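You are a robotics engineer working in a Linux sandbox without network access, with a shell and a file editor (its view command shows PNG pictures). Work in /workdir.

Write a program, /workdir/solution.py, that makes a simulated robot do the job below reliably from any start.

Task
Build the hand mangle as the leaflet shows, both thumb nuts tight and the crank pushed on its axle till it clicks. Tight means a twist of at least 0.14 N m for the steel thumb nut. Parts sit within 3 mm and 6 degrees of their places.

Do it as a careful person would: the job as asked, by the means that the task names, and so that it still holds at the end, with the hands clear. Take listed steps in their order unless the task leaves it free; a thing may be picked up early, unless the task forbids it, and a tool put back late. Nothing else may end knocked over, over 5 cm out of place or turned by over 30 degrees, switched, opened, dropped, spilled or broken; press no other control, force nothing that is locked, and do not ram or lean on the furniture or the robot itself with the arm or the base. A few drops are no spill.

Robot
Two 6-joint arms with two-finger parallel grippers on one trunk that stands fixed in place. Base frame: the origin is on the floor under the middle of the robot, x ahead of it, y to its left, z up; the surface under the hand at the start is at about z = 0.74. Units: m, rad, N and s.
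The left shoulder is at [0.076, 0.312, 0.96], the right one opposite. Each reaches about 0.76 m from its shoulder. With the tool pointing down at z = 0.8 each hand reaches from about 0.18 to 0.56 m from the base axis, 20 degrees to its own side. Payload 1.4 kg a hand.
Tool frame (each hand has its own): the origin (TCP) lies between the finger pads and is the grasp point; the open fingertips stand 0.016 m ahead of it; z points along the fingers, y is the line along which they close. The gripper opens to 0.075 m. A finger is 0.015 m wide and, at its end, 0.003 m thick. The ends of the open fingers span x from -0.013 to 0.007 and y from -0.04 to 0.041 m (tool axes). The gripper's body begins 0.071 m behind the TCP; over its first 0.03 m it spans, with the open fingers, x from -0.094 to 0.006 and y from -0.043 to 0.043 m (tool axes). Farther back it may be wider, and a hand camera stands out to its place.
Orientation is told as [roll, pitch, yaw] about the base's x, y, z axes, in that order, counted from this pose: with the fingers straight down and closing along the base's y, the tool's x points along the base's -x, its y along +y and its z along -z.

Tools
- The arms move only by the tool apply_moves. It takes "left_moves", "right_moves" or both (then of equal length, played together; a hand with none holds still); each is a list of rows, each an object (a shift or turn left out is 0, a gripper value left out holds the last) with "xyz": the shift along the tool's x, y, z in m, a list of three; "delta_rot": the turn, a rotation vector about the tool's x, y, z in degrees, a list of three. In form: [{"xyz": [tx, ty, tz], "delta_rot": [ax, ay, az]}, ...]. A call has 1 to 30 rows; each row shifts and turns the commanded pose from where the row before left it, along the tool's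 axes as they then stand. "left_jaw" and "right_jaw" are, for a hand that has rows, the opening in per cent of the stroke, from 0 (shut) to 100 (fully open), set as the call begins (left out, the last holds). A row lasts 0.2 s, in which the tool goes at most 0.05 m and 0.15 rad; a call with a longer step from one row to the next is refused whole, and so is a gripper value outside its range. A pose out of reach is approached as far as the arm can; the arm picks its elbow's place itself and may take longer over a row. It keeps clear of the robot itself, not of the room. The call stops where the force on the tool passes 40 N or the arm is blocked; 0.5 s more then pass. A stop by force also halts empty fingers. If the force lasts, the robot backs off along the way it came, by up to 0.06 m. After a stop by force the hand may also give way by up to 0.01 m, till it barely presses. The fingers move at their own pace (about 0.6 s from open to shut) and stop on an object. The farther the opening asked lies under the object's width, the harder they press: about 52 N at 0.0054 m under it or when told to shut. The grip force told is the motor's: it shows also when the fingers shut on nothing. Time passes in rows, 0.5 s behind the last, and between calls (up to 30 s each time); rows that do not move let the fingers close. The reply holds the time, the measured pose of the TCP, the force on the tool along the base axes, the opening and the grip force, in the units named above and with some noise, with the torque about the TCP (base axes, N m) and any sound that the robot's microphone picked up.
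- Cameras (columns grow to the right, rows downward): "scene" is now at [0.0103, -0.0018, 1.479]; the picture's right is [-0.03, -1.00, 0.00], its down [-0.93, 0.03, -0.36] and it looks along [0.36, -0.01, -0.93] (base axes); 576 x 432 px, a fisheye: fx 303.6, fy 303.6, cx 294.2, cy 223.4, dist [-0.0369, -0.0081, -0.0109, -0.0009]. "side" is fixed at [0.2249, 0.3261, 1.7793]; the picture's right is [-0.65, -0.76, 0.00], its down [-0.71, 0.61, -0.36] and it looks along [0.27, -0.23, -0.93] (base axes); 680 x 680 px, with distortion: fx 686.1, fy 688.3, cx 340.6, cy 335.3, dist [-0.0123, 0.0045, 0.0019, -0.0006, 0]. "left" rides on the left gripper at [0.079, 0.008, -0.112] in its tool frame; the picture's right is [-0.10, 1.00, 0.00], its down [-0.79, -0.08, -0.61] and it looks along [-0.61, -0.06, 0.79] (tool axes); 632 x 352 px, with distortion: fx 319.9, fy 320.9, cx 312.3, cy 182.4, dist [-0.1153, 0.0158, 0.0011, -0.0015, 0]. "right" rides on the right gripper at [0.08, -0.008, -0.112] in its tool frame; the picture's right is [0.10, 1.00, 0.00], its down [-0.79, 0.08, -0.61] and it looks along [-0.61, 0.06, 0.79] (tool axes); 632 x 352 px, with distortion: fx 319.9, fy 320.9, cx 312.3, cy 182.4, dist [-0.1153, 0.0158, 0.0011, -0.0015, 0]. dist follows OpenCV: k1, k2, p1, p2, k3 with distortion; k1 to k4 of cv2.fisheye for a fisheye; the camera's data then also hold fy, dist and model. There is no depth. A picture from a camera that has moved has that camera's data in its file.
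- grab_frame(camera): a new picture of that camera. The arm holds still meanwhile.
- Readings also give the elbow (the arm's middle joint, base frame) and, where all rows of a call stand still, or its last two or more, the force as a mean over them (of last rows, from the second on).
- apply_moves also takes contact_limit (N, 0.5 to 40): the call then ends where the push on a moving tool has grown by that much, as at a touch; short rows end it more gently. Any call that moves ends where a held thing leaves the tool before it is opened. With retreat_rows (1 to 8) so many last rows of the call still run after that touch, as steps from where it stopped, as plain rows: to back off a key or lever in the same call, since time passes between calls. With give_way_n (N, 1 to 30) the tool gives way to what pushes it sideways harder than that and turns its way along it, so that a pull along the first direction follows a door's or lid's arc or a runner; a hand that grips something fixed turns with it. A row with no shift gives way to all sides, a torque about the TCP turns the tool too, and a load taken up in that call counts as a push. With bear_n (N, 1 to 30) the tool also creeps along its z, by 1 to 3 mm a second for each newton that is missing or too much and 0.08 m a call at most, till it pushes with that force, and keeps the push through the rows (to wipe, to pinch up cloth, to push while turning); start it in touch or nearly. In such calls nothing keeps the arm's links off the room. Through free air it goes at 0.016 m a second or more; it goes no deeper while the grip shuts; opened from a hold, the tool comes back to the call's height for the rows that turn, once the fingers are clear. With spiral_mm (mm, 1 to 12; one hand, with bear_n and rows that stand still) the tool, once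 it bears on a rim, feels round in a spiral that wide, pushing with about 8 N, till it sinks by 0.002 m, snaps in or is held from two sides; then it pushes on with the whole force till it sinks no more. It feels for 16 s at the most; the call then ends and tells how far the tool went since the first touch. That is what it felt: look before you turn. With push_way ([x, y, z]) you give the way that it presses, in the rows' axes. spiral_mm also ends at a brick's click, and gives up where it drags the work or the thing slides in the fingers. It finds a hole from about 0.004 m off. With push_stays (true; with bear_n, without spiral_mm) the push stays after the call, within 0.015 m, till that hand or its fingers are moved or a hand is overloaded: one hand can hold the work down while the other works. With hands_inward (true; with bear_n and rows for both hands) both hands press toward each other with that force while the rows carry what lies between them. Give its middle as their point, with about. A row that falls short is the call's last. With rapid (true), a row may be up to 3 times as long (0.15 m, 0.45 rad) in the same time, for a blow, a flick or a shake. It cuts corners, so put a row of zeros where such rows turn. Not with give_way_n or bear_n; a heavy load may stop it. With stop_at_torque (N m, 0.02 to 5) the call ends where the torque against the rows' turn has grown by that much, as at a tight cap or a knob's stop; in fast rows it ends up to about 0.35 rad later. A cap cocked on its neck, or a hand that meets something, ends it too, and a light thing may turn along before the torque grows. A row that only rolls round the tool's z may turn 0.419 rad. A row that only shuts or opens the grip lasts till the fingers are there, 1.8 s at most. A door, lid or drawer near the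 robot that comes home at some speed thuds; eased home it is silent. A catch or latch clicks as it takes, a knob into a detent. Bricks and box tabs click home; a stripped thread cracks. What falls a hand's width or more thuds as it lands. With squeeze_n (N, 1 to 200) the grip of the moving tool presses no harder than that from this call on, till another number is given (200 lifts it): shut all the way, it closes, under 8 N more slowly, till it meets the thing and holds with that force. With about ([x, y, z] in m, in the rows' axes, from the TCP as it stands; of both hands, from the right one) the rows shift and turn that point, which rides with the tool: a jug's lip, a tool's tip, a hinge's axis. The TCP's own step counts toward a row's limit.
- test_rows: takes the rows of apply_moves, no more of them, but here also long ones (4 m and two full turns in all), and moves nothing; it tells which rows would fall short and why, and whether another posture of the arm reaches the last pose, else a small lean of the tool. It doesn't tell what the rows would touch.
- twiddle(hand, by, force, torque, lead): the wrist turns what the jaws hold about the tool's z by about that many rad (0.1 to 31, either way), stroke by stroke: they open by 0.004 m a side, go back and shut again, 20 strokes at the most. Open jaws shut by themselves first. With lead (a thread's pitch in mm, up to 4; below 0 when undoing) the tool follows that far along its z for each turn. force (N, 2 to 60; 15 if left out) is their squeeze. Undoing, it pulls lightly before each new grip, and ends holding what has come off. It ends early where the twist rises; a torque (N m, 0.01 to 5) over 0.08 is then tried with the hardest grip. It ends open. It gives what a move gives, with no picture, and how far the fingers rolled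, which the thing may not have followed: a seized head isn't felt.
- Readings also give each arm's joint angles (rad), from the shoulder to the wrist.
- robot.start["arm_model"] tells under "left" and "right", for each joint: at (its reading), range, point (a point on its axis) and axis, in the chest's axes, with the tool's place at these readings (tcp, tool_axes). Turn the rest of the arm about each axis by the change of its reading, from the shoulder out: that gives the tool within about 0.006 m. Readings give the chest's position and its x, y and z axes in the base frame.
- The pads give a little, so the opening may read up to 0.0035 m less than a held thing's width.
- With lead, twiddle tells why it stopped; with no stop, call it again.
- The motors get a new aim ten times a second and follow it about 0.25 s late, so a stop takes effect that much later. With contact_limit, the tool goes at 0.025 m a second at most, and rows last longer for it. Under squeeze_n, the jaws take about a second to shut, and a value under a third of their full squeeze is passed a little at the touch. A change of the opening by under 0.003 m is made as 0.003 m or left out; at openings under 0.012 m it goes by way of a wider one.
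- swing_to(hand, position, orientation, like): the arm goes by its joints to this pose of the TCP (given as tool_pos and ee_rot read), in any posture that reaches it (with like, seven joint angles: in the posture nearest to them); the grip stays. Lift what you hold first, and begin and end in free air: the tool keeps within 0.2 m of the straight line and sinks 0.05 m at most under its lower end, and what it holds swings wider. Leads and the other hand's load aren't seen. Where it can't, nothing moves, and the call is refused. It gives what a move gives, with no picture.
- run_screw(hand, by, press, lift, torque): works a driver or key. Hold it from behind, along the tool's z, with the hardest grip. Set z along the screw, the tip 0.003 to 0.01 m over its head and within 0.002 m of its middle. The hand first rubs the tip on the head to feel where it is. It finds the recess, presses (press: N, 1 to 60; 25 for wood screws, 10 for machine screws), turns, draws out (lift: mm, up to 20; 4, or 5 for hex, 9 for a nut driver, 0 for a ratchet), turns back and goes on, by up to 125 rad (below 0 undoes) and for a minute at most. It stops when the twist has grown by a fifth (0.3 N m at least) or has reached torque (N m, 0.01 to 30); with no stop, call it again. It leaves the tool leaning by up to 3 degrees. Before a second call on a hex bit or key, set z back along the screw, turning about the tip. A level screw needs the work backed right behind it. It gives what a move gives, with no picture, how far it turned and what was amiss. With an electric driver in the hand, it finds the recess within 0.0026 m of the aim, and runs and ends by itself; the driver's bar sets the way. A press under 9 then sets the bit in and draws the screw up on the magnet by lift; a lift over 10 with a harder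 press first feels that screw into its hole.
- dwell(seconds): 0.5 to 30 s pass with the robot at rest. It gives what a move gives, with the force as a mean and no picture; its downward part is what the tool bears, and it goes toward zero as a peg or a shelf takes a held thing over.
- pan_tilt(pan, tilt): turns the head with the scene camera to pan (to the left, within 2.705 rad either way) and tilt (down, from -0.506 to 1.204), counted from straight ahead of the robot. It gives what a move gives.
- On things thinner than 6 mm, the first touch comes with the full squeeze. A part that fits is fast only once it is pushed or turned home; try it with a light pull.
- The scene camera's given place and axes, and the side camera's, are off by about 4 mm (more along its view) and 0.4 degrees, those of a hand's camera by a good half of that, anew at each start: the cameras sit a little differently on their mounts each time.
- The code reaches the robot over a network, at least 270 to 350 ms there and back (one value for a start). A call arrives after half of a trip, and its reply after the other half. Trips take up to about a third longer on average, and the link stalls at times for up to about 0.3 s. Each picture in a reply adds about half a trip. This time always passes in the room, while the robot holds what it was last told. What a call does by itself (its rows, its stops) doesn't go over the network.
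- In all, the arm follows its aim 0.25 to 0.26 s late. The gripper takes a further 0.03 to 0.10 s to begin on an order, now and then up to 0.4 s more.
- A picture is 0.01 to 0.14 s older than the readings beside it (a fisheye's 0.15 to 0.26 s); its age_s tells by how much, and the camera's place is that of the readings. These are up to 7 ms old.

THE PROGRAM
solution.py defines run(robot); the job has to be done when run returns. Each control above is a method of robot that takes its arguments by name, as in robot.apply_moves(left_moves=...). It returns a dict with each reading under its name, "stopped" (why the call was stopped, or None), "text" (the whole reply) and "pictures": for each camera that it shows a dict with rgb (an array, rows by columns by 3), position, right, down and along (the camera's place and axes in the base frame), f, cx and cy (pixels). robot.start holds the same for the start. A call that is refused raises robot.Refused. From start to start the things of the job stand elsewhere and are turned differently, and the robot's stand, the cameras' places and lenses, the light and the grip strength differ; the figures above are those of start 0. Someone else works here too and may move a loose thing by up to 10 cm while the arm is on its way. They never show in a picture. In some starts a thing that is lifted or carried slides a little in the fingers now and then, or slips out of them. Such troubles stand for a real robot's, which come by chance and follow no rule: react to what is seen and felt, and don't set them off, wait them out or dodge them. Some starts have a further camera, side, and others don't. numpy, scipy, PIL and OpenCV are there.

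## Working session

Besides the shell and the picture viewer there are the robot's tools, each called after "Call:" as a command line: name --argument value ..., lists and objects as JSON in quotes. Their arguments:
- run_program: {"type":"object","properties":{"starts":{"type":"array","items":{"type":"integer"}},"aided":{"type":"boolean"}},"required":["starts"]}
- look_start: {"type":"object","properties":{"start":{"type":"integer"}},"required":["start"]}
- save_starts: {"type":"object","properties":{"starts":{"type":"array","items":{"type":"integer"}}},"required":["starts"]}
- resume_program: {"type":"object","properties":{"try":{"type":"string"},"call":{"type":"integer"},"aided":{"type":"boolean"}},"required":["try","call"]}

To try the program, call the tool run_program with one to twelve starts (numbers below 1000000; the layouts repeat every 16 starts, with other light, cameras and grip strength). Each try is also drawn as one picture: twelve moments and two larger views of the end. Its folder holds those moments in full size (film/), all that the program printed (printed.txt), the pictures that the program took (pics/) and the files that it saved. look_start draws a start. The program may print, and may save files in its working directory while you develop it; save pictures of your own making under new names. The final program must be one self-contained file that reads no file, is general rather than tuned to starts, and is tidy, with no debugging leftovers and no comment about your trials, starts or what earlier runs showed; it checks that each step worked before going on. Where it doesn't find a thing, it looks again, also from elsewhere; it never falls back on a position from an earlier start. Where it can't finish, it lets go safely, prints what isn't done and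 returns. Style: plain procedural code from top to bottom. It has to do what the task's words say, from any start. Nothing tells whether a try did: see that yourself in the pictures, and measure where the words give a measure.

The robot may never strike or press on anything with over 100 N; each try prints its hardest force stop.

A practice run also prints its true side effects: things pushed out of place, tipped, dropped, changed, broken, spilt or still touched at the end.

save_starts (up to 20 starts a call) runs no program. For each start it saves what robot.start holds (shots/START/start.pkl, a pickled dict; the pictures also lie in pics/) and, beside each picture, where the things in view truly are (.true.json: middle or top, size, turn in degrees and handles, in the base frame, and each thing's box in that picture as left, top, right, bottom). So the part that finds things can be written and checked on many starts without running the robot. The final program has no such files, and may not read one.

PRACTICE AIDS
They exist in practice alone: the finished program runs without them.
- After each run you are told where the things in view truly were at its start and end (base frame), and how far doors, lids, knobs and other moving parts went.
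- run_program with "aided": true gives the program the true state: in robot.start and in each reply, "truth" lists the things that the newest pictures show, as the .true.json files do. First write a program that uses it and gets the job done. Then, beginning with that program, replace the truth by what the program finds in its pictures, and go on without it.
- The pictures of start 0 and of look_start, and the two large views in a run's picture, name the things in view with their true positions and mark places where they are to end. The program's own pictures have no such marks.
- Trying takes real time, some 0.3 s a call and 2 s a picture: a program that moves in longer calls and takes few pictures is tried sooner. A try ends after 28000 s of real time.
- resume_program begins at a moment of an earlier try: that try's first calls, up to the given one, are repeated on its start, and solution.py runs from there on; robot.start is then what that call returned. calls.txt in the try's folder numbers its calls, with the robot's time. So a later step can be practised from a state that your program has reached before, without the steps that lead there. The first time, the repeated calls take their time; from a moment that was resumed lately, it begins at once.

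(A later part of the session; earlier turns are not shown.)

```bash
cd /workdir; cat src/f_planning.py src/i_screwing.py
```

```text
# ---------------------------------------------------------------- where the parts go, and how to hold them

def pair(kind, z, x=0, flip=0):
    return [(kind, at(x, STUD_Y, z)), (kind, at(-x, -STUD_Y, z) @ turn(EZ, flip))]


# The leaflet's steps, in their order.
SEATS = [('pan', at(z=BASE_TOP)), *pair('frame', BASE_TOP, flip=np.pi), *pair('lower_bearing', 44),
         ('lower_roller', at(z=64.5)), ('upper_roller', at(z=98.5)), *pair('upper_bearing', 100.4), *pair('buffer', 119),
         ('bar', at(z=135)), *pair('nut', 149, STUD_X), ('apron', at(SOCKET_X, 0, BASE_TOP)), ('crank', at(0, -117, 98.5))]
# How far before its seat a part first meets its guides, and how far before it the fingers may let go (mm).
ENTRY = dict(pan=5.5, frame=138, lower_bearing=72, lower_roller=57.5, upper_roller=23.5, upper_bearing=15.6, buffer=9,
             bar=25, nut=11, apron=14, crank=21)
LET_GO = dict(lower_bearing=(0, 10, 22, 36), upper_bearing=(0, 4, 7), nut=(6.5,), crank=(5,))
SYMMETRY = dict(dict.fromkeys(('pan', 'lower_bearing', 'upper_bearing', 'bar', 'apron'), turns(EZ, 2)),
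                frame=turns(EZ, 1), crank=turns(EZ, 1), nut=turns(EZ, 24), upper_roller=turns(EY, 36),
                lower_roller=products(turns(EZ, 2), turns(EY, 36)),
                buffer=products(turns(EZ, 24), about(8 * MM * EZ, turns(EX, 2))))
# A pinch: its point, the line that the fingers close along, the width there, and how much less it is liked.
BEARING_PINCHES = ([((x, 0, z), EY, 26, (z - 9) / 30 + abs(x) / 40) for x in (-5, 0, 5) for z in (9, 12, 15, 18)] +
                   [((0, y, z), EX, 26, .2 + (z - 9) / 30) for y in (-10, 10) for z in (9, 12, 15)])
ROLLER_PINCHES = [((0, y, 0), EX, 34, abs(y) / 120) for y in range(-60, 61, 20)]
PINCHES = dict(
    pan=[((0, y, z), EX, 55.6, abs(y) / 70 + z / 100) for y in range(-60, 61, 20) for z in (12, 16)],
    frame=[((0, y, z), EX, 56, .1 + abs(y) / 10) for y in (-4, 0, 4) for z in (60, 80)] +
          [((x, y, 70), EX, 20.8, .6) for x in (-17.6, 17.6) for y in (-4, 4)] +
          [((x, 0, z), EY, 15.6, 0) for x in (-18, 18) for z in (55, 70, 82)],
    lower_bearing=BEARING_PINCHES, upper_bearing=BEARING_PINCHES, lower_roller=ROLLER_PINCHES, upper_roller=ROLLER_PINCHES,
    buffer=[((0, 0, z), EY, 20.2, (z - 8) / 20) for z in (8, 10, 12)] + [((0, 0, 8), EZ, 16, .2)],
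    bar=[((0, y, z), EX, 54, abs(y) / 150) for y in range(-60, 61, 20) for z in (7, 10)],
    nut=[((0, 0, z), EY, 24, abs(z - 11) / 20) for z in (8, 11, 13)] + [((0, 0, 8.5), EZ, 17, .3)],
    apron=[((-5 * np.sin(a), y, 51.6 - 5 * np.cos(a)), (np.cos(a), 0, -np.sin(a)), 39.6, abs(y) / 200 + abs(a))
           for y in range(-60, 61, 20) for a in np.arange(-24, 25, 12) * DEG] + [((0, y, 25), EX, 12, .3) for y in (-42, 0, 42)] +
          [((x, y, 51.6), EZ, 8.2, .6) for x in (-15, 15) for y in range(-66, 67, 33)],
    crank=[((0, -15, z), EY, 6.7, .5) for z in (-25, -35)] + [((0, -10.5, 0), EY, 21, .5)] +
          [((0, y, -60), axis, 24, .1) for y in (-32, -45) for axis in (EZ, EX)] + [((0, -10, 0), EX, 24, 0), ((0, -15, -35), EX, 23.2, 0)],
    board=[((-125, y, z), EY, 42.6, z / 20) for y in ROLLER_JIGS for z in (8.5, 9.5, 10.5, 11.5)] +
          [((x, APRON_JIG, z), EY, 26.8, z / 20) for x in (-27, -15) for z in (8.5, 10, 11.5)])
# The angles about y and about x at which a shape stands firmly.
RESTS = dict(dict.fromkeys(('frame', 'lower_bearing', 'upper_bearing'), ([0, 90, 180, 270], [90, 270])),
             pan=([0, 180], []), bar=([0, 90, 180, 270], []), buffer=([0, 90, 180], []), nut=([0, 45, 90, 180], []),
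             apron=([0, 73.9, 180, -73.9], [62.5, -62.5]), crank=([90, 0, 270], []))
PINCH_AT, OPEN_WIDER, RELEASE_WIDER = 10 * MM, 14 * MM, 7 * MM
STUD_BALLS = np.vstack([balls(grid([STUD_X * s], [STUD_Y * s], np.arange(STUD_TOP - 2, 60, -5)) * MM, 4) for s in BOTH])
SIGHT_BALLS = balls(np.linspace([0, 0, 10], [80, 0, -140], 12) * MM, 0)  # the camera's line of sight as the hand hovers
HANDLE_ROOM = box((-95, 30), (APRON_JIG - 32, APRON_JIG + 32), (0, 60), 'brown')
grasp_lists = {}


def grasps(kind):
    """The tool poses in a shape's frame at which the fingers fit round it, with widths and dislikes."""
    if kind not in grasp_lists:
        rows = []
        for point, axis, width, dislike in PINCHES[kind]:
            ways = products(bend(EY, axis), turns(EY, 36), turns(EZ, 2))
            G = at(*point) @ ways @ shift(-PINCH_AT * EZ)
            fits = np.min([clearance(G @ shift(-back * EZ), hand_balls(min(width * MM + OPEN_WIDER, .075)),
                                     [(SHAPES[kind], at())], .005) for back in (0, .015)], axis=0) > .002
            fits &= clearance(G, finger_balls(width * MM + .002), [(SHAPES[kind], at())], .005) > -.0005
            rows += [(g, width * MM, dislike) for g in G[fits]]
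        grasp_lists[kind] = [np.array(column) for column in zip(*rows)]
    return grasp_lists[kind]


def way_in(kind):
    return EY if kind == 'crank' else -EZ


def seat_poses(kind, seat):
    """The like poses of a part in its seat. The crank is put on hanging down, so that it does not swing."""
    return seat @ (turn(EY, np.arange(-30, 31, 10) * DEG) if kind == 'crank' else SYMMETRY[kind])


def filling(step):
    """The part that is in a step's seat, if any."""
    kind, seat = SEATS[step]
    return next((name for name in built_in() if KINDS[name] == kind and things[name]['seat'][1, 3] * seat[1, 3] > -.002), None)


def ease(hand, T, openings, posed, later=None):
    """Rates runs of tool poses T[run, step]: 1 for ample reach and room, below 0 where it can't be done.
    With later, the board is thought of as moved by that pose."""
    room = joints(hand, T if later is None else later @ T, False)[1].min(1)
    score = np.minimum(room - .03, 0) - 1
    for step in range(T.shape[1]):
        live = (room > .03) & (score > 0 if step else True)
        for opening in np.unique(openings[live, step]):
            i = np.flatnonzero(live & (openings[:, step] == opening))
            gap = clearance(T[i, step], BODY_BALLS, posed, .01) / .01
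            clear = T[i[gap > 0], step]
            fingers = np.minimum(clearance(clear, finger_balls(opening), posed, .004),
                                 clearance(inv(clear) @ own_pose('base'), STUD_BALLS, finger_bodies(opening), .004))
            gap[gap > 0] = np.minimum(gap[gap > 0], fingers / .004)
            score[i] = np.minimum(score[i], gap) if step else np.minimum(gap, (room[i] - .03) / .12)
    return np.where(score > 0, score * luck(hand, T[:, 0]), score)


def pick_ease(hand, T, width, posed, later=None):
    """Rates taking hold at the tool poses T: coming in along the fingers, and lifting."""
    runs = np.stack([T, T @ at(z=-25), at(z=18) @ T, at(z=38) @ T], 1)
    score = ease(hand, runs, np.minimum(width[:, None] + [OPEN_WIDER, OPEN_WIDER, 0, 0], .075), posed, later)
    unseen = clearance(T if later is None else later @ T, SIGHT_BALLS, [(TRUNK, stand())], .001) < 0
    return np.where((score > 0) & unseen, .4 * score, score)


def seat_ease(hand, kind, T, width, posed, later=None):
    """Rates the tool poses T at a part's seat, and tells how far before the seat to let go."""
    scores, drops, way = [], np.array(LET_GO.get(kind, [0])) * MM, way_in(kind)
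    for drop in drops:
        end, entry = shift(-way * drop) @ T, shift(-way * (ENTRY[kind] + 14) * MM) @ T
        runs = np.stack([end, end @ at(z=-25), shift(-way * (ENTRY[kind] * MM + drop) / 2) @ T, entry], 1)
        score = ease(hand, runs, width[:, None] + [RELEASE_WIDER, RELEASE_WIDER, 0, 0], posed, later)
        scores.append(np.where(score > 0, score * (1 - drop / .05), score))
    return np.max(scores, axis=0), drops[np.argmax(scores, axis=0)]


def surroundings(but, later=None, built=0):
    """The obstacles but some; with built, as they will be when so many steps are done."""
    back = at() if later is None else inv(later)
    posed = [(ROOM, back @ table()), (TRUNK, back @ stand())] + [(SHAPES['board'], at())] * ('board' not in but)
    done = [kind for kind, seat in SEATS[:built]]
    posed += [(bulk_of(name), own_pose(name)) for name, thing in things.items() if name not in but and not thing['hand']
              and (thing['seat'] is not None or KINDS[name] not in done or KINDS[name] == KINDS[but[0]])]
    return posed + [(SHAPES[kind], own_pose('base') @ seat) for step, (kind, seat) in enumerate(SEATS[:built]) if not filling(step)]


def pick_table(hand, name, later=None, moved=at()):
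    """For each grasp: its rating where the thing lies, or would if moved, and the best of its like tool poses."""
    G, width, dislike = grasps(KINDS[name])
    T = (moved @ own_pose(name) @ SYMMETRY[KINDS[name]])[None] @ G[:, None]
    score = np.full(T.shape[:2], -1.)
    down = T[..., 2, 2] < -.2
    score[down] = pick_ease(hand, T[down], np.broadcast_to(width[:, None], down.shape)[down], surroundings([name], later), later)
    best = (score - .2 * strain(hand, T, later)).argmax(1)
    return score[np.arange(len(G)), best], T[np.arange(len(G)), best]


def strain(hand, T, later=None):
    """How far the wrist is from its middle, and the tool from pointing down."""
    q = joints(hand, T if later is None else later @ T, False)[0]
    return .15 * q[..., 5] ** 2 + .3 * (q[..., 4] - np.pi / 2) ** 2 + 1 + T[..., 2, 2]


def seat_table(hand, name, step, later=None):
    """For each grasp: its rating at the step's seat, the best of its like tool poses, and the gap to let go at."""
    kind, seat = SEATS[step]
    G, width, dislike = grasps(kind)
    T = seat_poses(kind, own_pose('base') @ seat)[None] @ G[:, None]
    score, drop = np.full(T.shape[:2], -1.), np.zeros(T.shape[:2])
    down = T[..., 2, 2] < dict(nut=-.93, apron=.1).get(kind, -.2)
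    if kind == 'nut':  # with the wrist over the stud, the nut can be turned without the arm swinging round it
        down &= T[..., 2, 0] < -.1
    score[down], drop[down] = seat_ease(hand, kind, T[down], np.broadcast_to(width[:, None], down.shape)[down],
                                        surroundings([name], later, step), later)
    best = np.arange(len(G)), (score - .2 * strain(hand, T, later)).argmax(1)
    return score[best], T[best], drop[best]


def together(*scores):
    low = np.min(scores, axis=0)
    return np.where(low > 0, np.sqrt(np.abs(low)) + .3 * np.mean(scores, axis=0), low - 5)


def direct_plan(name, step, later=None):
    """The best way to take a thing from where it lies straight to the step's seat; also the score if it lay ideally."""
    G, width, dislike = grasps(KINDS[name])
    plans, ideal = [], -9
    for hand in SIDE:
        taking, take = pick_table(hand, name, later)
        setting, goal, drop = seat_table(hand, name, step, later)
        cost = .5 * dislike + .1 * strain(hand, goal, later)
        score = together(taking, setting) - cost - .05 * strain(hand, take, later)
        j, ideal = score.argmax(), max(ideal, (together(np.ones(len(G)), setting) - cost).max())
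        plans.append(dict(score=score[j], hand=hand, take=inv(own_pose(name)) @ take[j], width=width[j],
                          goal=goal[j], grasp=G[j], drop=drop[j], lean=0))
    return dict(max(plans, key=lambda plan: plan['score']), ideal=ideal)


def grounded(kind, T):
    return shift(-((T[..., 2, :3] @ SHAPES[kind]['V'].T).min(-1) + T[..., 2, 3])[..., None] * EZ) @ T


def rests(kind):
    """The poses in which a shape stands on a flat top, the usual one first."""
    sideways, endways = RESTS.get(kind, ([0], []))
    return grounded(kind, np.array([turn(EY, a * DEG) for a in sideways] + [turn(EX, a * DEG) for a in endways]))


def flat_ease(T, width):
    """Rates tool poses by the hand's room over a flat top at height 0."""
    def room(B):
        return (T[..., 2, :3] @ B[:, :3].T + T[..., 2, 3:] - B[:, 3]).min(-1)
    fingers = room(balls([finger['V'] for finger in FINGERS.values()], 0)) - np.abs(T[..., 2, 1]) * (width + OPEN_WIDER) / 2
    return np.minimum(np.minimum(room(BODY_BALLS) / .01, fingers / .004), 1)


def reach_ease(hand, T, later=None):
    room = joints(hand, T if later is None else later @ T, False)[1]
    return np.minimum((room - .06) / .15, 1)


def free_places(name, rest):
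    """Poses on the board in which a thing would lie well clear of the others."""
    kind = KINDS[name]
    centred = shift(-move(rest, SHAPES[kind]['mid']) * [1, 1, 0])
    step, count = (32, 12) if SHAPES[kind]['radius'] < .03 else (12, 24)
    T = products(shift(grid(np.arange(-200, 69, step), np.arange(-346, 320, step), [0]) * MM), turns(EZ, count), centred)
    points = move(rest, skin(bulk_of(name)['pieces'], 4)) * [1, 1, 0]
    points = points[peaks(np.linalg.norm(points - points.mean(0), axis=1), points, .007, 250)] + 6.5 * MM * EZ  # its footprint
    P = move(T, points) / MM
    T = T[((P[..., 0] > BOARD_X[0] + 20) & (P[..., 0] < BOARD_X[1] - 5) & (P[..., 1] > BOARD_Y[0] + 8) & (P[..., 1] < BOARD_Y[1] - 8)).all(1)]
    jigs = dict(SHAPES['board'], pieces=SHAPES['board']['pieces'][1:] + [HANDLE_ROOM])
    gap = np.minimum(clearance(T, balls(points, 0), [(jigs, at())], .02) * 2, clearance(T, balls(points, 0), surroundings([name])[3:], .04))
    some = np.flatnonzero(gap > .009)
    if count > 12 and len(some):
        some = some[peaks(gap[some], np.c_[T[some, :2, 3], T[some, :2, 0] * .04], .015, 400)]
    return T[some], gap[some] / .04


def chosen_ease(name, choices, T, later=None):
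    """Rates taking hold of a thing at the tool poses T, each with its choice of hand and grasp."""
    score, width = np.zeros(len(T)), grasps(KINDS[name])[1][choices[:, 1]]
    for h in np.unique(choices[:, 0]):
        own = choices[:, 0] == h
        score[own] = pick_ease(list(SIDE)[h], T[own], width[own], surroundings([name], later), later)
    return score


def staging_plan(name, step, later=None):
    """The best way to lay a thing down anew so that it can go to its seat from there, or be set upright."""
    kind = KINDS[name]
    G, width, dislike = grasps(kind)
    small = SHAPES[kind]['radius'] < .03
    tilts = np.array([0, -10, 10, -20, 20] if small else [0, -22, 22] if kind == 'crank' else [0]) * DEG
    R = rests(kind)
    # put_down[rest, tilt, grasp]: the tool's pose as the thing, tilted about the line of the pinch, touches the top
    put_down = grounded(kind, R[:, None, None] @ G @ turn(EY, tilts)[:, None] @ inv(G)) @ G
    putting = np.minimum(flat_ease(put_down, width), np.where(np.abs(put_down[..., 2, 1]) < .6, 1 - np.abs(tilts)[:, None] * 1.8, -1))
    lying = flat_ease(R[:, None] @ G, width)
    taking, take = zip(*(pick_table(hand, name) for hand in SIDE))
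    setting = np.array([seat_table(hand, name, step, later)[0] for hand in SIDE])
    # onwards[rest, hand, grasp]: how well it goes on from there, to the seat or else to a further rest
    onwards = together(*np.broadcast_arrays(lying[:, None], setting)) - (.7 if small else 2) * (np.arange(len(R)) > 0)[:, None, None]
    links = together(*np.broadcast_arrays(lying[:, None], putting.max(1)))
    for _ in range(2):
        onwards[1:] = np.maximum(onwards, (links + onwards.max((1, 2))[:, None] - (3 if small else 3.5)).max(1)[:, None])[1:]
    hands, plans = list(SIDE), []
    for r, (rest, onward) in enumerate(zip(R, onwards)):
        now = together(*np.broadcast_arrays(np.array(taking), putting[r].max(0))) - .5 * dislike
        if now.max() < -4 or onward.max() < -4:
            continue
        places, roomy = free_places(name, rest)
        if not len(places):
            continue
        ranked, then = [], None if r else later
        for liking, poses, moved in ((now, put_down[r, putting[r].argmax(0), np.arange(len(G))], None), (onward - .5 * dislike, rest @ G, then)):
            options = [(h, j) for h in range(2) for j in peaks(liking[h], np.c_[G[:, :3, 1:3].reshape(-1, 6), G[:, :3, 3] * 10], .2, 7) if liking[h, j] > -4]
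            T = np.array([places @ poses[j] for h, j in options])
            score = np.array([liking[h, j] + 1.5 * reach_ease(hands[h], t, moved) - .1 * strain(hands[h], t, moved) for (h, j), t in zip(options, T)])
            ranked.append((np.array(options)[score.argmax(0)], T[score.argmax(0), np.arange(len(places))], score.max(0)))
        (first, goal, a), (second, again, b) = ranked
        far = np.linalg.norm(places[:, :3, 3] - middle(name), axis=1)
        total = a + .7 * b + (1.5 if kind == 'apron' else .7) * roomy - .6 * far - world['staged'].count((name, r)) * (1.5 if r else .5)
        some = np.array(peaks(total, places[:, :2, [0, 3]].reshape(-1, 4) * [.025, 1, .025, 1], .02, 250))
        here = chosen_ease(name, first[some], at(z=1) @ goal[some])
        score = total[some] + together(here) + .2 * together(chosen_ease(name, second[some], again[some], then))
        if here.max() > 0:
            i = some[score.argmax()]
            h, j = first[i]
            plans.append(dict(score=score.max(), hand=hands[h], take=inv(own_pose(name)) @ take[h][j], width=width[j],
                              goal=goal[i], grasp=G[j], rest=places[i] @ rest, label=(name, r)))
    return max(plans, key=lambda plan: plan['score'], default=None)


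def putting_plan(name):
    """The best place for a held thing as it now lies in the fingers; failing that, where it was taken from."""
    hand, kind = things[name]['hand'], KINDS[name]
    grasp, origin = inv(own_pose(name)), arms[hand]['origin']
    options = []
    if kind in ('lower_roller', 'upper_roller', 'bar'):
        lying = products(JIG_PLACES[name], turns(EZ, 2), SYMMETRY[kind])
        options.append((lying, np.ones(len(lying))))
    for r, rest in enumerate(rests(kind) if 'roller' not in kind else []):
        places, roomy = free_places(name, rest)
        lying = rest @ SYMMETRY[kind]
        lying = lying[(flat_ease(lying @ grasp, origin['width']) - (lying @ grasp)[:, 2, 2]).argmax()]
        options.append((places @ lying, .7 * roomy + 2 * flat_ease(lying @ grasp, origin['width']) - 2 - (r > 0)))
    lying, liking = (np.concatenate(column) for column in zip(*options))
    T = lying @ grasp
    liking += 1.5 * reach_ease(hand, T) + luck(hand, T) - .3 * strain(hand, T) - np.linalg.norm(T[:, :3, 3] - middle(name), axis=1)
    some = peaks(liking, np.c_[T[:, :3, 3], T[:, :3, 0] * .05], .015, 40)
    score = pick_ease(hand, at(z=1) @ T[some], np.full(len(some), origin['width']), surroundings([name]))
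    best = some[(together(score) + liking[some]).argmax()]
    return dict(origin, goal=T[best], grasp=grasp, rest=lying[best]) if score.max() > 0 else origin


def handle_plan(hand, later, but=()):
    """The best hold on a jig for one hand to move the board by later, with some things thought away."""
    G, width, dislike = grasps('board')
    own = np.flatnonzero((G[:, 1, 3] * SIDE[hand] > 0) & (G[:, 2, 2] < -.2))
    G, width = G[own], width[own]
    runs, openings = np.stack([G, G @ at(z=-25), G], 1), width[:, None] + [OPEN_WIDER, OPEN_WIDER, 0]
    scores = [ease(hand, runs, openings, surroundings([*but, 'board'], moved), moved) for moved in (None, later)]
    # the command has to lead the soft wrist by much, and must still be within the joints' range
    q = joints(hand, np.array([G, later @ G]), False)[0]
    lead = pressing(hand, q, 12 * (unit(move(later, G[0, :3, 3]) - G[0, :3, 3]) + EZ))
    spare = np.minimum(np.minimum(q + lead - Q_LOW, Q_HIGH - q - lead).min((0, 2)), 0)
    j = (together(*scores) - dislike[own] + 3 * spare - np.abs(lead).max((0, 2))).argmax()
    return dict(score=together(*scores)[j], take=G[j], width=width[j])


# ---------------------------------------------------------------- the thumb nuts

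LEAD = 1 * MM / (2 * np.pi)
TIGHT = .22
NOTCH = 2 * np.pi / 48
NUT_GRIP = at(z=13) @ DOWN @ turn(EY, -14 * DEG) @ shift(-PINCH_AT * EZ)  # the wrist stands over the stud


def wind(robot, hand, centre, sense):
    """Turns a held nut about its stud, clockwise for sense 1, as far as the wrist goes, pressing it down lightly."""
    angles = np.arange(1, 30 if sense > 0 else 16) * NOTCH
    path, room = joints(hand, about(centre, turn(-EZ * sense, angles)) @ tool(hand))
    path = path[np.minimum.accumulate(room + (angles < .2)) > .08]
    play(robot, {hand: ahead_of(hand, path)[0] + pressing(hand, path, -2.5 * EZ)})


def start_thread(robot, step, plan):
    """Turns a nut back to find the thread, and then on."""
    park(robot, OTHER[plan['hand']])
    for sense in (-1, 1):
        wind(robot, plan['hand'], seat_of(step)[:3, 3], sense)
    plan.update(goal=tool(plan['hand']), eyes=[plan['hand']])


def nut_height(name):
    """How far a nut is above its seat."""
    return own_pose(name)[2, 3] - things[name]['seat'][2, 3]


def stroke_poses(hand, name):
    """The tool poses of the longest clockwise stroke that a hand can make on a nut."""
    centre = (own_pose('base') @ things[name]['seat'])[:3, 3] + max(nut_height(name), 0) * EZ
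    T = shift(centre) @ turn(-EZ, np.arange(48) * NOTCH) @ NUT_GRIP
    q, room = joints(hand, T)
    order = np.argsort(-SIDE[hand] * q[:, 5])
    runs = np.split(order, np.flatnonzero(np.diff(room[order] > .08)) + 1)
    return T[max(runs, key=lambda run: len(run) * (room[run[0]] > .08))]


def stroke(robot, hand, name, fine):
    """One stroke on a nut: a long one under a light grip, or a short slow one under a firm grip.
    Tells whether the twist rose to that of a tight nut."""
    arm = arms[hand]
    path = joints(hand, stroke_poses(hand, name))[0]
    now, first = np.abs(path[:, 5] - arm['q'][5]).argmin(), fine * (len(path) // 2)
    glide(robot, hand, between(path, np.linspace(now, first, abs(now - first) + 2)))
    set_jaws(robot, hand, 0, 4, squeeze_n=42 if fine else 16)
    if not .019 < arm['opening'] < .027:
        things[name]['seat'] = None
        raise Stopped('no nut between the fingers')
    path, began = between(path, first + np.linspace(0, 2.6, 29)) if fine else path[1:], arm['q'][5]
    press = pressing(hand, path, -2 * EZ * (nut_height(name) > .005))
    press[-3:] = 0
    try:
        reply = play(robot, {hand: ahead_of(hand, path)[0] + press}, stop_at_torque=TIGHT)
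        resisted = reply[hand + '_torque'][2] > TIGHT + .07
        play(robot, {hand: [relax(hand)]})
    except Stopped as stop:
        if any(word in str(stop) for word in ('held back', 'blocked', 'passed its limit')):
            raise
        resisted = True
    sunk = np.clip(abs(arm['q'][5] - began) * LEAD, 0, max(nut_height(name), 0))
    set_jaws(robot, hand, .024 + OPEN_WIDER)
    regain_aim(robot, hand)
    put(name, shift(-sunk * EZ) @ own_pose(name), np.array([.5, .5, .7, 10, 10, 10]) * 1e-3, seat=things[name]['seat'])
    return resisted


def tighten(robot, name):
    """Runs a nut down and turns it till it is tight. Tells whether it is."""
    hand = 'left' if middle(name)[1] > 0 else 'right'
    T = stroke_poses(hand, name)
    hover(robot, hand, T[len(T) // 2], .024)
    T = stroke_poses(hand, name)
    arms[hand]['busy'] = True
    arrive(robot, hand, T[len(T) // 2])
    fine = nut_height(name) < .0008
    for count in range(30):
        resisted = stroke(robot, hand, name, fine)
        if fine and resisted:
            break
        fine = resisted or not fine and (nut_height(name) < .0006 or count > 14)
        if count % 3 == 2:
            jolt(.5)
            look(robot, hand)
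    let_go(robot, hand, .024 + OPEN_WIDER)
    arms[hand]['busy'] = False
    jolt(.7)
    for other in built_in():
        if KINDS[other] in ('bar', 'buffer', 'nut'):
            unsettle(other, np.array([.3, .3, 1.5, 15, 15, 3]) * 1e-3)
    confirm([look(robot, hand)], name, np.array([1, 1, 4, 20, 20, 20]) * 1e-3)
    if fine and resisted and nut_height(name) < .0035:
        world['tight'].add(name)
    return name in world['tight']
```

```bash
cd /workdir; cat dev/bench.sh; cat dev/s.sh dev/odd.sh; cat dev/harness.py | head -150; cat dev/x_second.py; cat mk
```

```text
#!/bin/bash
cd /workdir/dev
timeout 400 python3 t_bench.py 17 $1 16 17 18 19 20 21 > /tmp/bo1.txt 2>&1 &
timeout 400 python3 t_bench.py 17 $1 22 24 26 27 29 30 > /tmp/bo2.txt 2>&1
wait; cat /tmp/bo1.txt /tmp/bo2.txt
#!/bin/bash
# s.sh run start [from-call]
grep -v -E "haul|vantage|MARK|retrace|\] find .* True" /workdir/runs/$1_start$2/say.txt | awk -v a=${3:-0} '{n=substr($1,2)+0; if (n>=a) print}' | sed -E 's/np\.float64//g; s/array//g; s/ +/ /g; s/\[ /[/g; s/ \]/]/g' | sed -E "s/ \(the readings.*|; the commanded.*//; s/est-true/e/; s/lined \[0. 0. 0.\]/lined/" | uniq -f2 | cut -c1-200
#!/bin/bash
# odd.sh run [starts]: the anomalies of a run
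r=$1; shift
for d in $( [ $# -gt 0 ] && for s in $@; do echo /workdir/runs/${r}_start$s; done || ls -d /workdir/runs/${r}_start*); do
echo -n "== ${d##*start}: "
awk '{c=substr($1,2)} /PLAN/{n=$5} /STAGE/{n=$4; if($NF=="None") o("noStage")} 
function o(w){k=w"("n")"; if(k==last){m++}else{if(m>1)printf "x%d",m; printf " %s:%s",c,k; last=k; m=1}}
/come_to failed/{o("come"); cf=1; next} /pick False/{if(!cf)o("pickF" $NF)} /pick /{cf=0} /Stopped in/{o("STOP-"$5"-"$NF)} /RELEASE.*False/{o("relF")} /TROUBLE/{o("TROUBLE")} /REFUSED/{o("REFUSED")} /laid False/{o("laidF")} /find .* False False/{o("findF")} /TIGHTEN.*False/{o("tightF")} /PRESS False/{o("pressF")} /DRAG False/{o("dragF")} /lined/{L++} /RELEASE/{if(L>2)printf " %s:lined%d(%s)",c,L,n; L=0} /OUT OF TIME/{o("TIME")} END{if(m>1)printf "x%d",m; print " end",$2}' $d/say.txt | sed -E 's/_bearing_/B/g; s/_roller/R/g; s/lower/l/g; s/upper/u/g; s/STOP-/!/g' | cut -c1-900
done


# ================= dev harness (never in the final program)
import pickle, copy, time as _time, os, json, traceback
np.set_printoptions(precision=1, suppress=True, linewidth=200)
TimeUp = type('TimeUp', (Exception,), {})
DEV = dict(began=_time.time(), minutes=108, calls=0, time=0, log=None, truth=None)


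def _state():
    return dict(world=world, things=things, arms=arms)


def record(kind, **data):
    if DEV['log'] is None:
        DEV['log'] = open('log.pkl', 'wb')
    pickle.dump(dict(kind=kind, call=DEV['calls'], time=DEV['time'], **data), DEV['log'])
    DEV['log'].flush()


class Spy:
    def __init__(self, robot):
        self.robot, self.start, self.Refused = robot, robot.start, robot.Refused
        record('start', reply=robot.start)

    def __getattr__(self, name):
        def call(**k):
            if _time.time() - DEV['began'] > DEV['minutes'] * 60:
                say('OUT OF TIME')
                raise TimeUp()
            r = getattr(self.robot, name)(**k)
            DEV['calls'] += 1
            DEV['time'] = r.get('time', DEV['time'])
            if name == 'grab_frame':
                DEV['truth'] = r.get('truth')
                for t in DEV['truth'] or []:
                    if t['name'] == 'pressure bar' and abs(t['centre'][2] - .766) < .0015 and 'bar' in things and not things['bar']['hand'] and not DEV.get('bar_moved'):
                        DEV['board'] = shift(t['centre']) @ turn(EZ, ((t['yaw'] + 180) % 180 - 90) * DEG) @ at(190, 10, -15)
            DEV['bar_moved'] = DEV.get('bar_moved') or 'bar' in things and things['bar']['hand']
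            if name == 'grab_frame':
                record('picture', reply=r, state=_state(), camera=k['camera'])
            else:
                record('move', name=name, reply=r, aims={h: a['aim'] for h, a in arms.items()},
                       options={a: b for a, b in k.items() if not a.endswith('_moves')},
                       rows={a: b for a, b in k.items() if a.endswith('_moves')})
            if r.get('heard'):
                say('HEARD', r['heard'])
            DEV['reply'] = r if name != 'grab_frame' else DEV.get('reply')
            if 'stop_at_torque' in k:
                DEV['twist'] = r
            if name == 'apply_moves' and 'out of reach' in r['text']:
                say('SHORT', [l for l in r['text'].split('\n') if 'out of reach' in l][0][:150])
            if r.get('stopped'):
                say('STOPPED', name, r['stopped'])
            return r
        return call


def say(*a):
    print(f"[{DEV['calls']} {DEV['time']:.0f}s]", *a, file=open("say.txt", "a"))


TRUE_NAMES = dict(pan='drip pan', frame='side frame', lower_bearing='lower bearing', upper_bearing='upper bearing', buffer='rubber buffer',
                  lower_roller='lower roller', upper_roller='upper roller', bar='pressure bar', apron='feed apron', nut='steel thumb nut', crank='mangle crank')


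def true_of(name):
    """the nearest true thing of that kind, in the board's frame"""
    T = DEV['truth'] or []
    if 'board' not in DEV or name not in things:
        return None
    c = [(move(inv(DEV['board']), np.array(t['centre'])), t) for t in T if t['name'] == TRUE_NAMES.get(KINDS[name])]
    if not c:
        return None
    p, t = min(c, key=lambda o: np.linalg.norm(o[0] - middle(name)))
    return f"true {p * 1e3} yaw {t['yaw']} tilt {t['tilt']} est-true {(middle(name) - p) * 1e3}"


def _watch(name, after):
    inner = globals()[name]

    def outer(*a, **k):
        try:
            r = inner(*a, **k)
        except Stopped as e:
            if not getattr(e, 'said', False):
                say('Stopped in', name, e)
                e.said = True
            raise
        try:
            after(r, *a, **k)
        except Exception as e:
            say('watch failed', name, repr(e))
        return r
    globals()[name] = outer


def _lateral(name, step, plan):
    T = seating(name, step, plan)
    m = miss(plan['hand'], T, leading_points(name, T))
    return m.mean(0) * 1e3, round(np.linalg.norm(np.cross(m, way_in(KINDS[name])), axis=1).max() * 1e3, 1)


def _lean(T):
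    return round(np.degrees(np.arccos(np.clip(-T[2, 2], -1, 1))))


_watch('find', lambda r, robot, name: say('find', name, r, r and middle(name) * 1e3, true_of(name)))
_watch('direct_plan', lambda p, name, step, later=None: say('PLAN', step, name, p['hand'], 'score %.2f/%.2f' % (p['score'], p['ideal']), 'w %.0f' % (p['width'] * 1e3), 'drop', p['drop'], 'lean', _lean(own_pose(name) @ p['take']), _lean(p['goal'])))
_watch('staging_plan', lambda p, name, step, later=None: say('STAGE', name, middle(name) * 1e3, 'up', own_pose(name)[2, :3], p and (p['hand'], float(round(p['score'], 1)), p['rest'][:3, 3] * 1e3, p['rest'][2, :3], _lean(own_pose(name) @ p['take']), _lean(p['goal']))))
_watch('come_to', lambda r, robot, hand, name, plan: r or say(' come_to failed', name, name in things and middle(name) * 1e3))
_watch('pick', lambda r, robot, name, plan: say(' pick', r, 'o %.1f' % (arms[plan['hand']]['opening'] * 1e3)))
_watch('lay_down', lambda r, robot, name, plan: say(' laid', name in things and middle(name) * 1e3, true_of(name)))
_watch('retrace', lambda r, pics, name, sigma, least=.15, rating=0: r[1] > least and say(' retrace', name, np.array(r) * 10))
_watch('vantage', lambda r, hand, name, *a: say(' vantage', hand, '%.1f' % r[0]))
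_watch('check_grip', lambda r, robot, name, eyes: r or say(' grip looks wrong', true_of(name)))
_watch('line_up', lambda r, robot, name, step, plan, nudge: say(' lined', nudge * 1e3, *_lateral(name, step, plan), [round(float(p['matches'].get(name, (0, 0))[0]), 2) for p in album[-2:]], true_of(name)))
_watch('sink', lambda r, robot, name, step, plan, end: say(' sink %.1f' % (r * 1e3), *_lateral(name, step, plan)))
_watch('release', lambda r, robot, name, step, plan: say(' RELEASE', name, r, r and round(displacement(name) * 1e3, 1), true_of(name)))
_watch('drag_board', lambda r, robot, goal, tol: say('DRAG', r, board_error(goal) * 1e3, untwist(inv(stand())) * 1e3, DEV.get('board', np.eye(4))[:3, 3] * 1e3))
_watch('haul', lambda r, robot, grips, step, forces: say(' haul', np.array(list(forces.values())), *[miss(h, grips[h], PINCH_AT * EZ) * 1e3 for h in SIDE], untwist(inv(stand()))[[0, 1, 5]] * 1e3, [_lean(tool(h)) for h in SIDE]))
_watch('sits', lambda r, robot, name, eyes, sigma: r or say(' does not sit', name, round(displacement(name) * 1e3, 1), middle(name) * 1e3, true_of(name)))
_watch('make_room', lambda r, robot, side: say(' room', side, true_of('upper_roller')))
_watch('poke', lambda T, robot, hand, point, way, force: say(' poke', hand, miss(hand, T, TIP) * 1e3, T[:3, 2] * 10))
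_watch('play_together', lambda r, robot, paths: 'crank' in built_in() and not DEV.get('homing') and say(' push', *[np.r_[move(tool(h), TIP) * 1e3, r[h + '_contact_force']] for h in SIDE]))
_watch('press_crank', lambda r, robot: say('PRESS', r))
_watch('wind', lambda r, robot, hand, centre, sense: say(' wind', sense, 'roll %.2f' % arms[hand]['q'][5], (middle(held(hand)) - centre) * 1e3))
_watch('tighten', lambda r, robot, name: say('TIGHTEN', name, r, true_of(name), true_of('bar')))
_watch('stroke', lambda r, robot, hand, name, fine: say(' stroke', int(fine), r, 'tq', np.array(DEV['twist'][hand + '_torque']) * 100, 'F', np.array(DEV['twist'][hand + '_contact_force']), 'o %.1f' % (DEV['twist'][hand + '_opening'] * 1e3), 'h %.1f' % (nut_height(name) * 1e3), true_of(name)))
_watch('slide_in', lambda r, robot, name, step, plan: say(' slid in %.1f' % (gap_left(name, step, plan) * 1e3), *_lateral(name, step, plan)))
_watch('rub_in', lambda r, robot, name, step, plan: say(' rubbed in %.1f' % (gap_left(name, step, plan) * 1e3), *_lateral(name, step, plan)))
_watch('rake', lambda r, robot, name: say('RAKE', name, r))
_watch('doubt', lambda r, name: say('DOUBT', name))
_watch('fell_in', lambda r, robot, name, step: say(' fell in', name, r, true_of(name)))
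_watch('putting_plan', lambda p, name: say(' putting', name, p['rest'][:3, 3] * 1e3, p['rest'][2, :3]))
_watch('check_below', lambda r, robot, step: say(' checked below', step, len(built_in())))
_watch('try_step', lambda *a: None)
_watch('gather', lambda *a: None)
_watch('free_hands', lambda *a: say('freed'))


RESUME = None


def mark(what, **data):
    import resource
    say('MARK', what, data.get('step', ''), 'real %.0f cpu %.0f MB %.0f' % (_time.time() - DEV['began'], _time.process_time(), resource.getrusage(0).ru_maxrss / 1024))
    record('mark', state=_state(), what=what, dev={k: DEV[k] for k in ('board', 'bar_moved') if k in DEV}, **data)




_drag_board, _run, _next_job, _persist = drag_board, run, next_job, persist


def drag_board(robot, goal, tolerance):
    DEV['homing'] = goal is not WORK
    mark('drag' if goal is WORK else 'home', step=0 if goal is WORK else 99)
    r = _drag_board(robot, goal, tolerance)
    robot.grab_frame(camera='scene')
    return r


def next_job():
    job = _next_job()
    mark('step', step=job and (job[2:] or ('press',))[0])
    return job


def persist(robot, attempts, action, *arguments):
    def told(*a):
        try:
            return action(*a)
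        except (LookupError, ValueError):
            say('TROUBLE', traceback.format_exc()[-700:])
            raise
        except robot.Refused as e:
            say('REFUSED', str(e)[:300])
            raise
    return _persist(robot, attempts, told, *arguments)


_prepare = prepare


def prepare(robot):
    if RESUME:
        R = resume()
        return None if R['what'] != 'drag' or persist(robot, 3, drag_board, WORK, .006) else 'drag'
    return _prepare(robot)


def run(robot):
    try:
        _run(Spy(robot))
        mark('end')
    except TimeUp:
        print('time up', len(built_in()))
    except Exception:
        say(traceback.format_exc())
        print('crash', traceback.format_exc()[-200:])
        if DEV.get('mock'):
            raise
#!/bin/bash
# ./mk [dev files...]: solution.py = src/*.py (+ dev files); dev/sol.py = src only, for offline tests
cd /workdir
cat src/*.py > dev/sol.py
cat src/*.py "$@" > solution.py
python3 -m py_compile solution.py && wc -l solution.py
```

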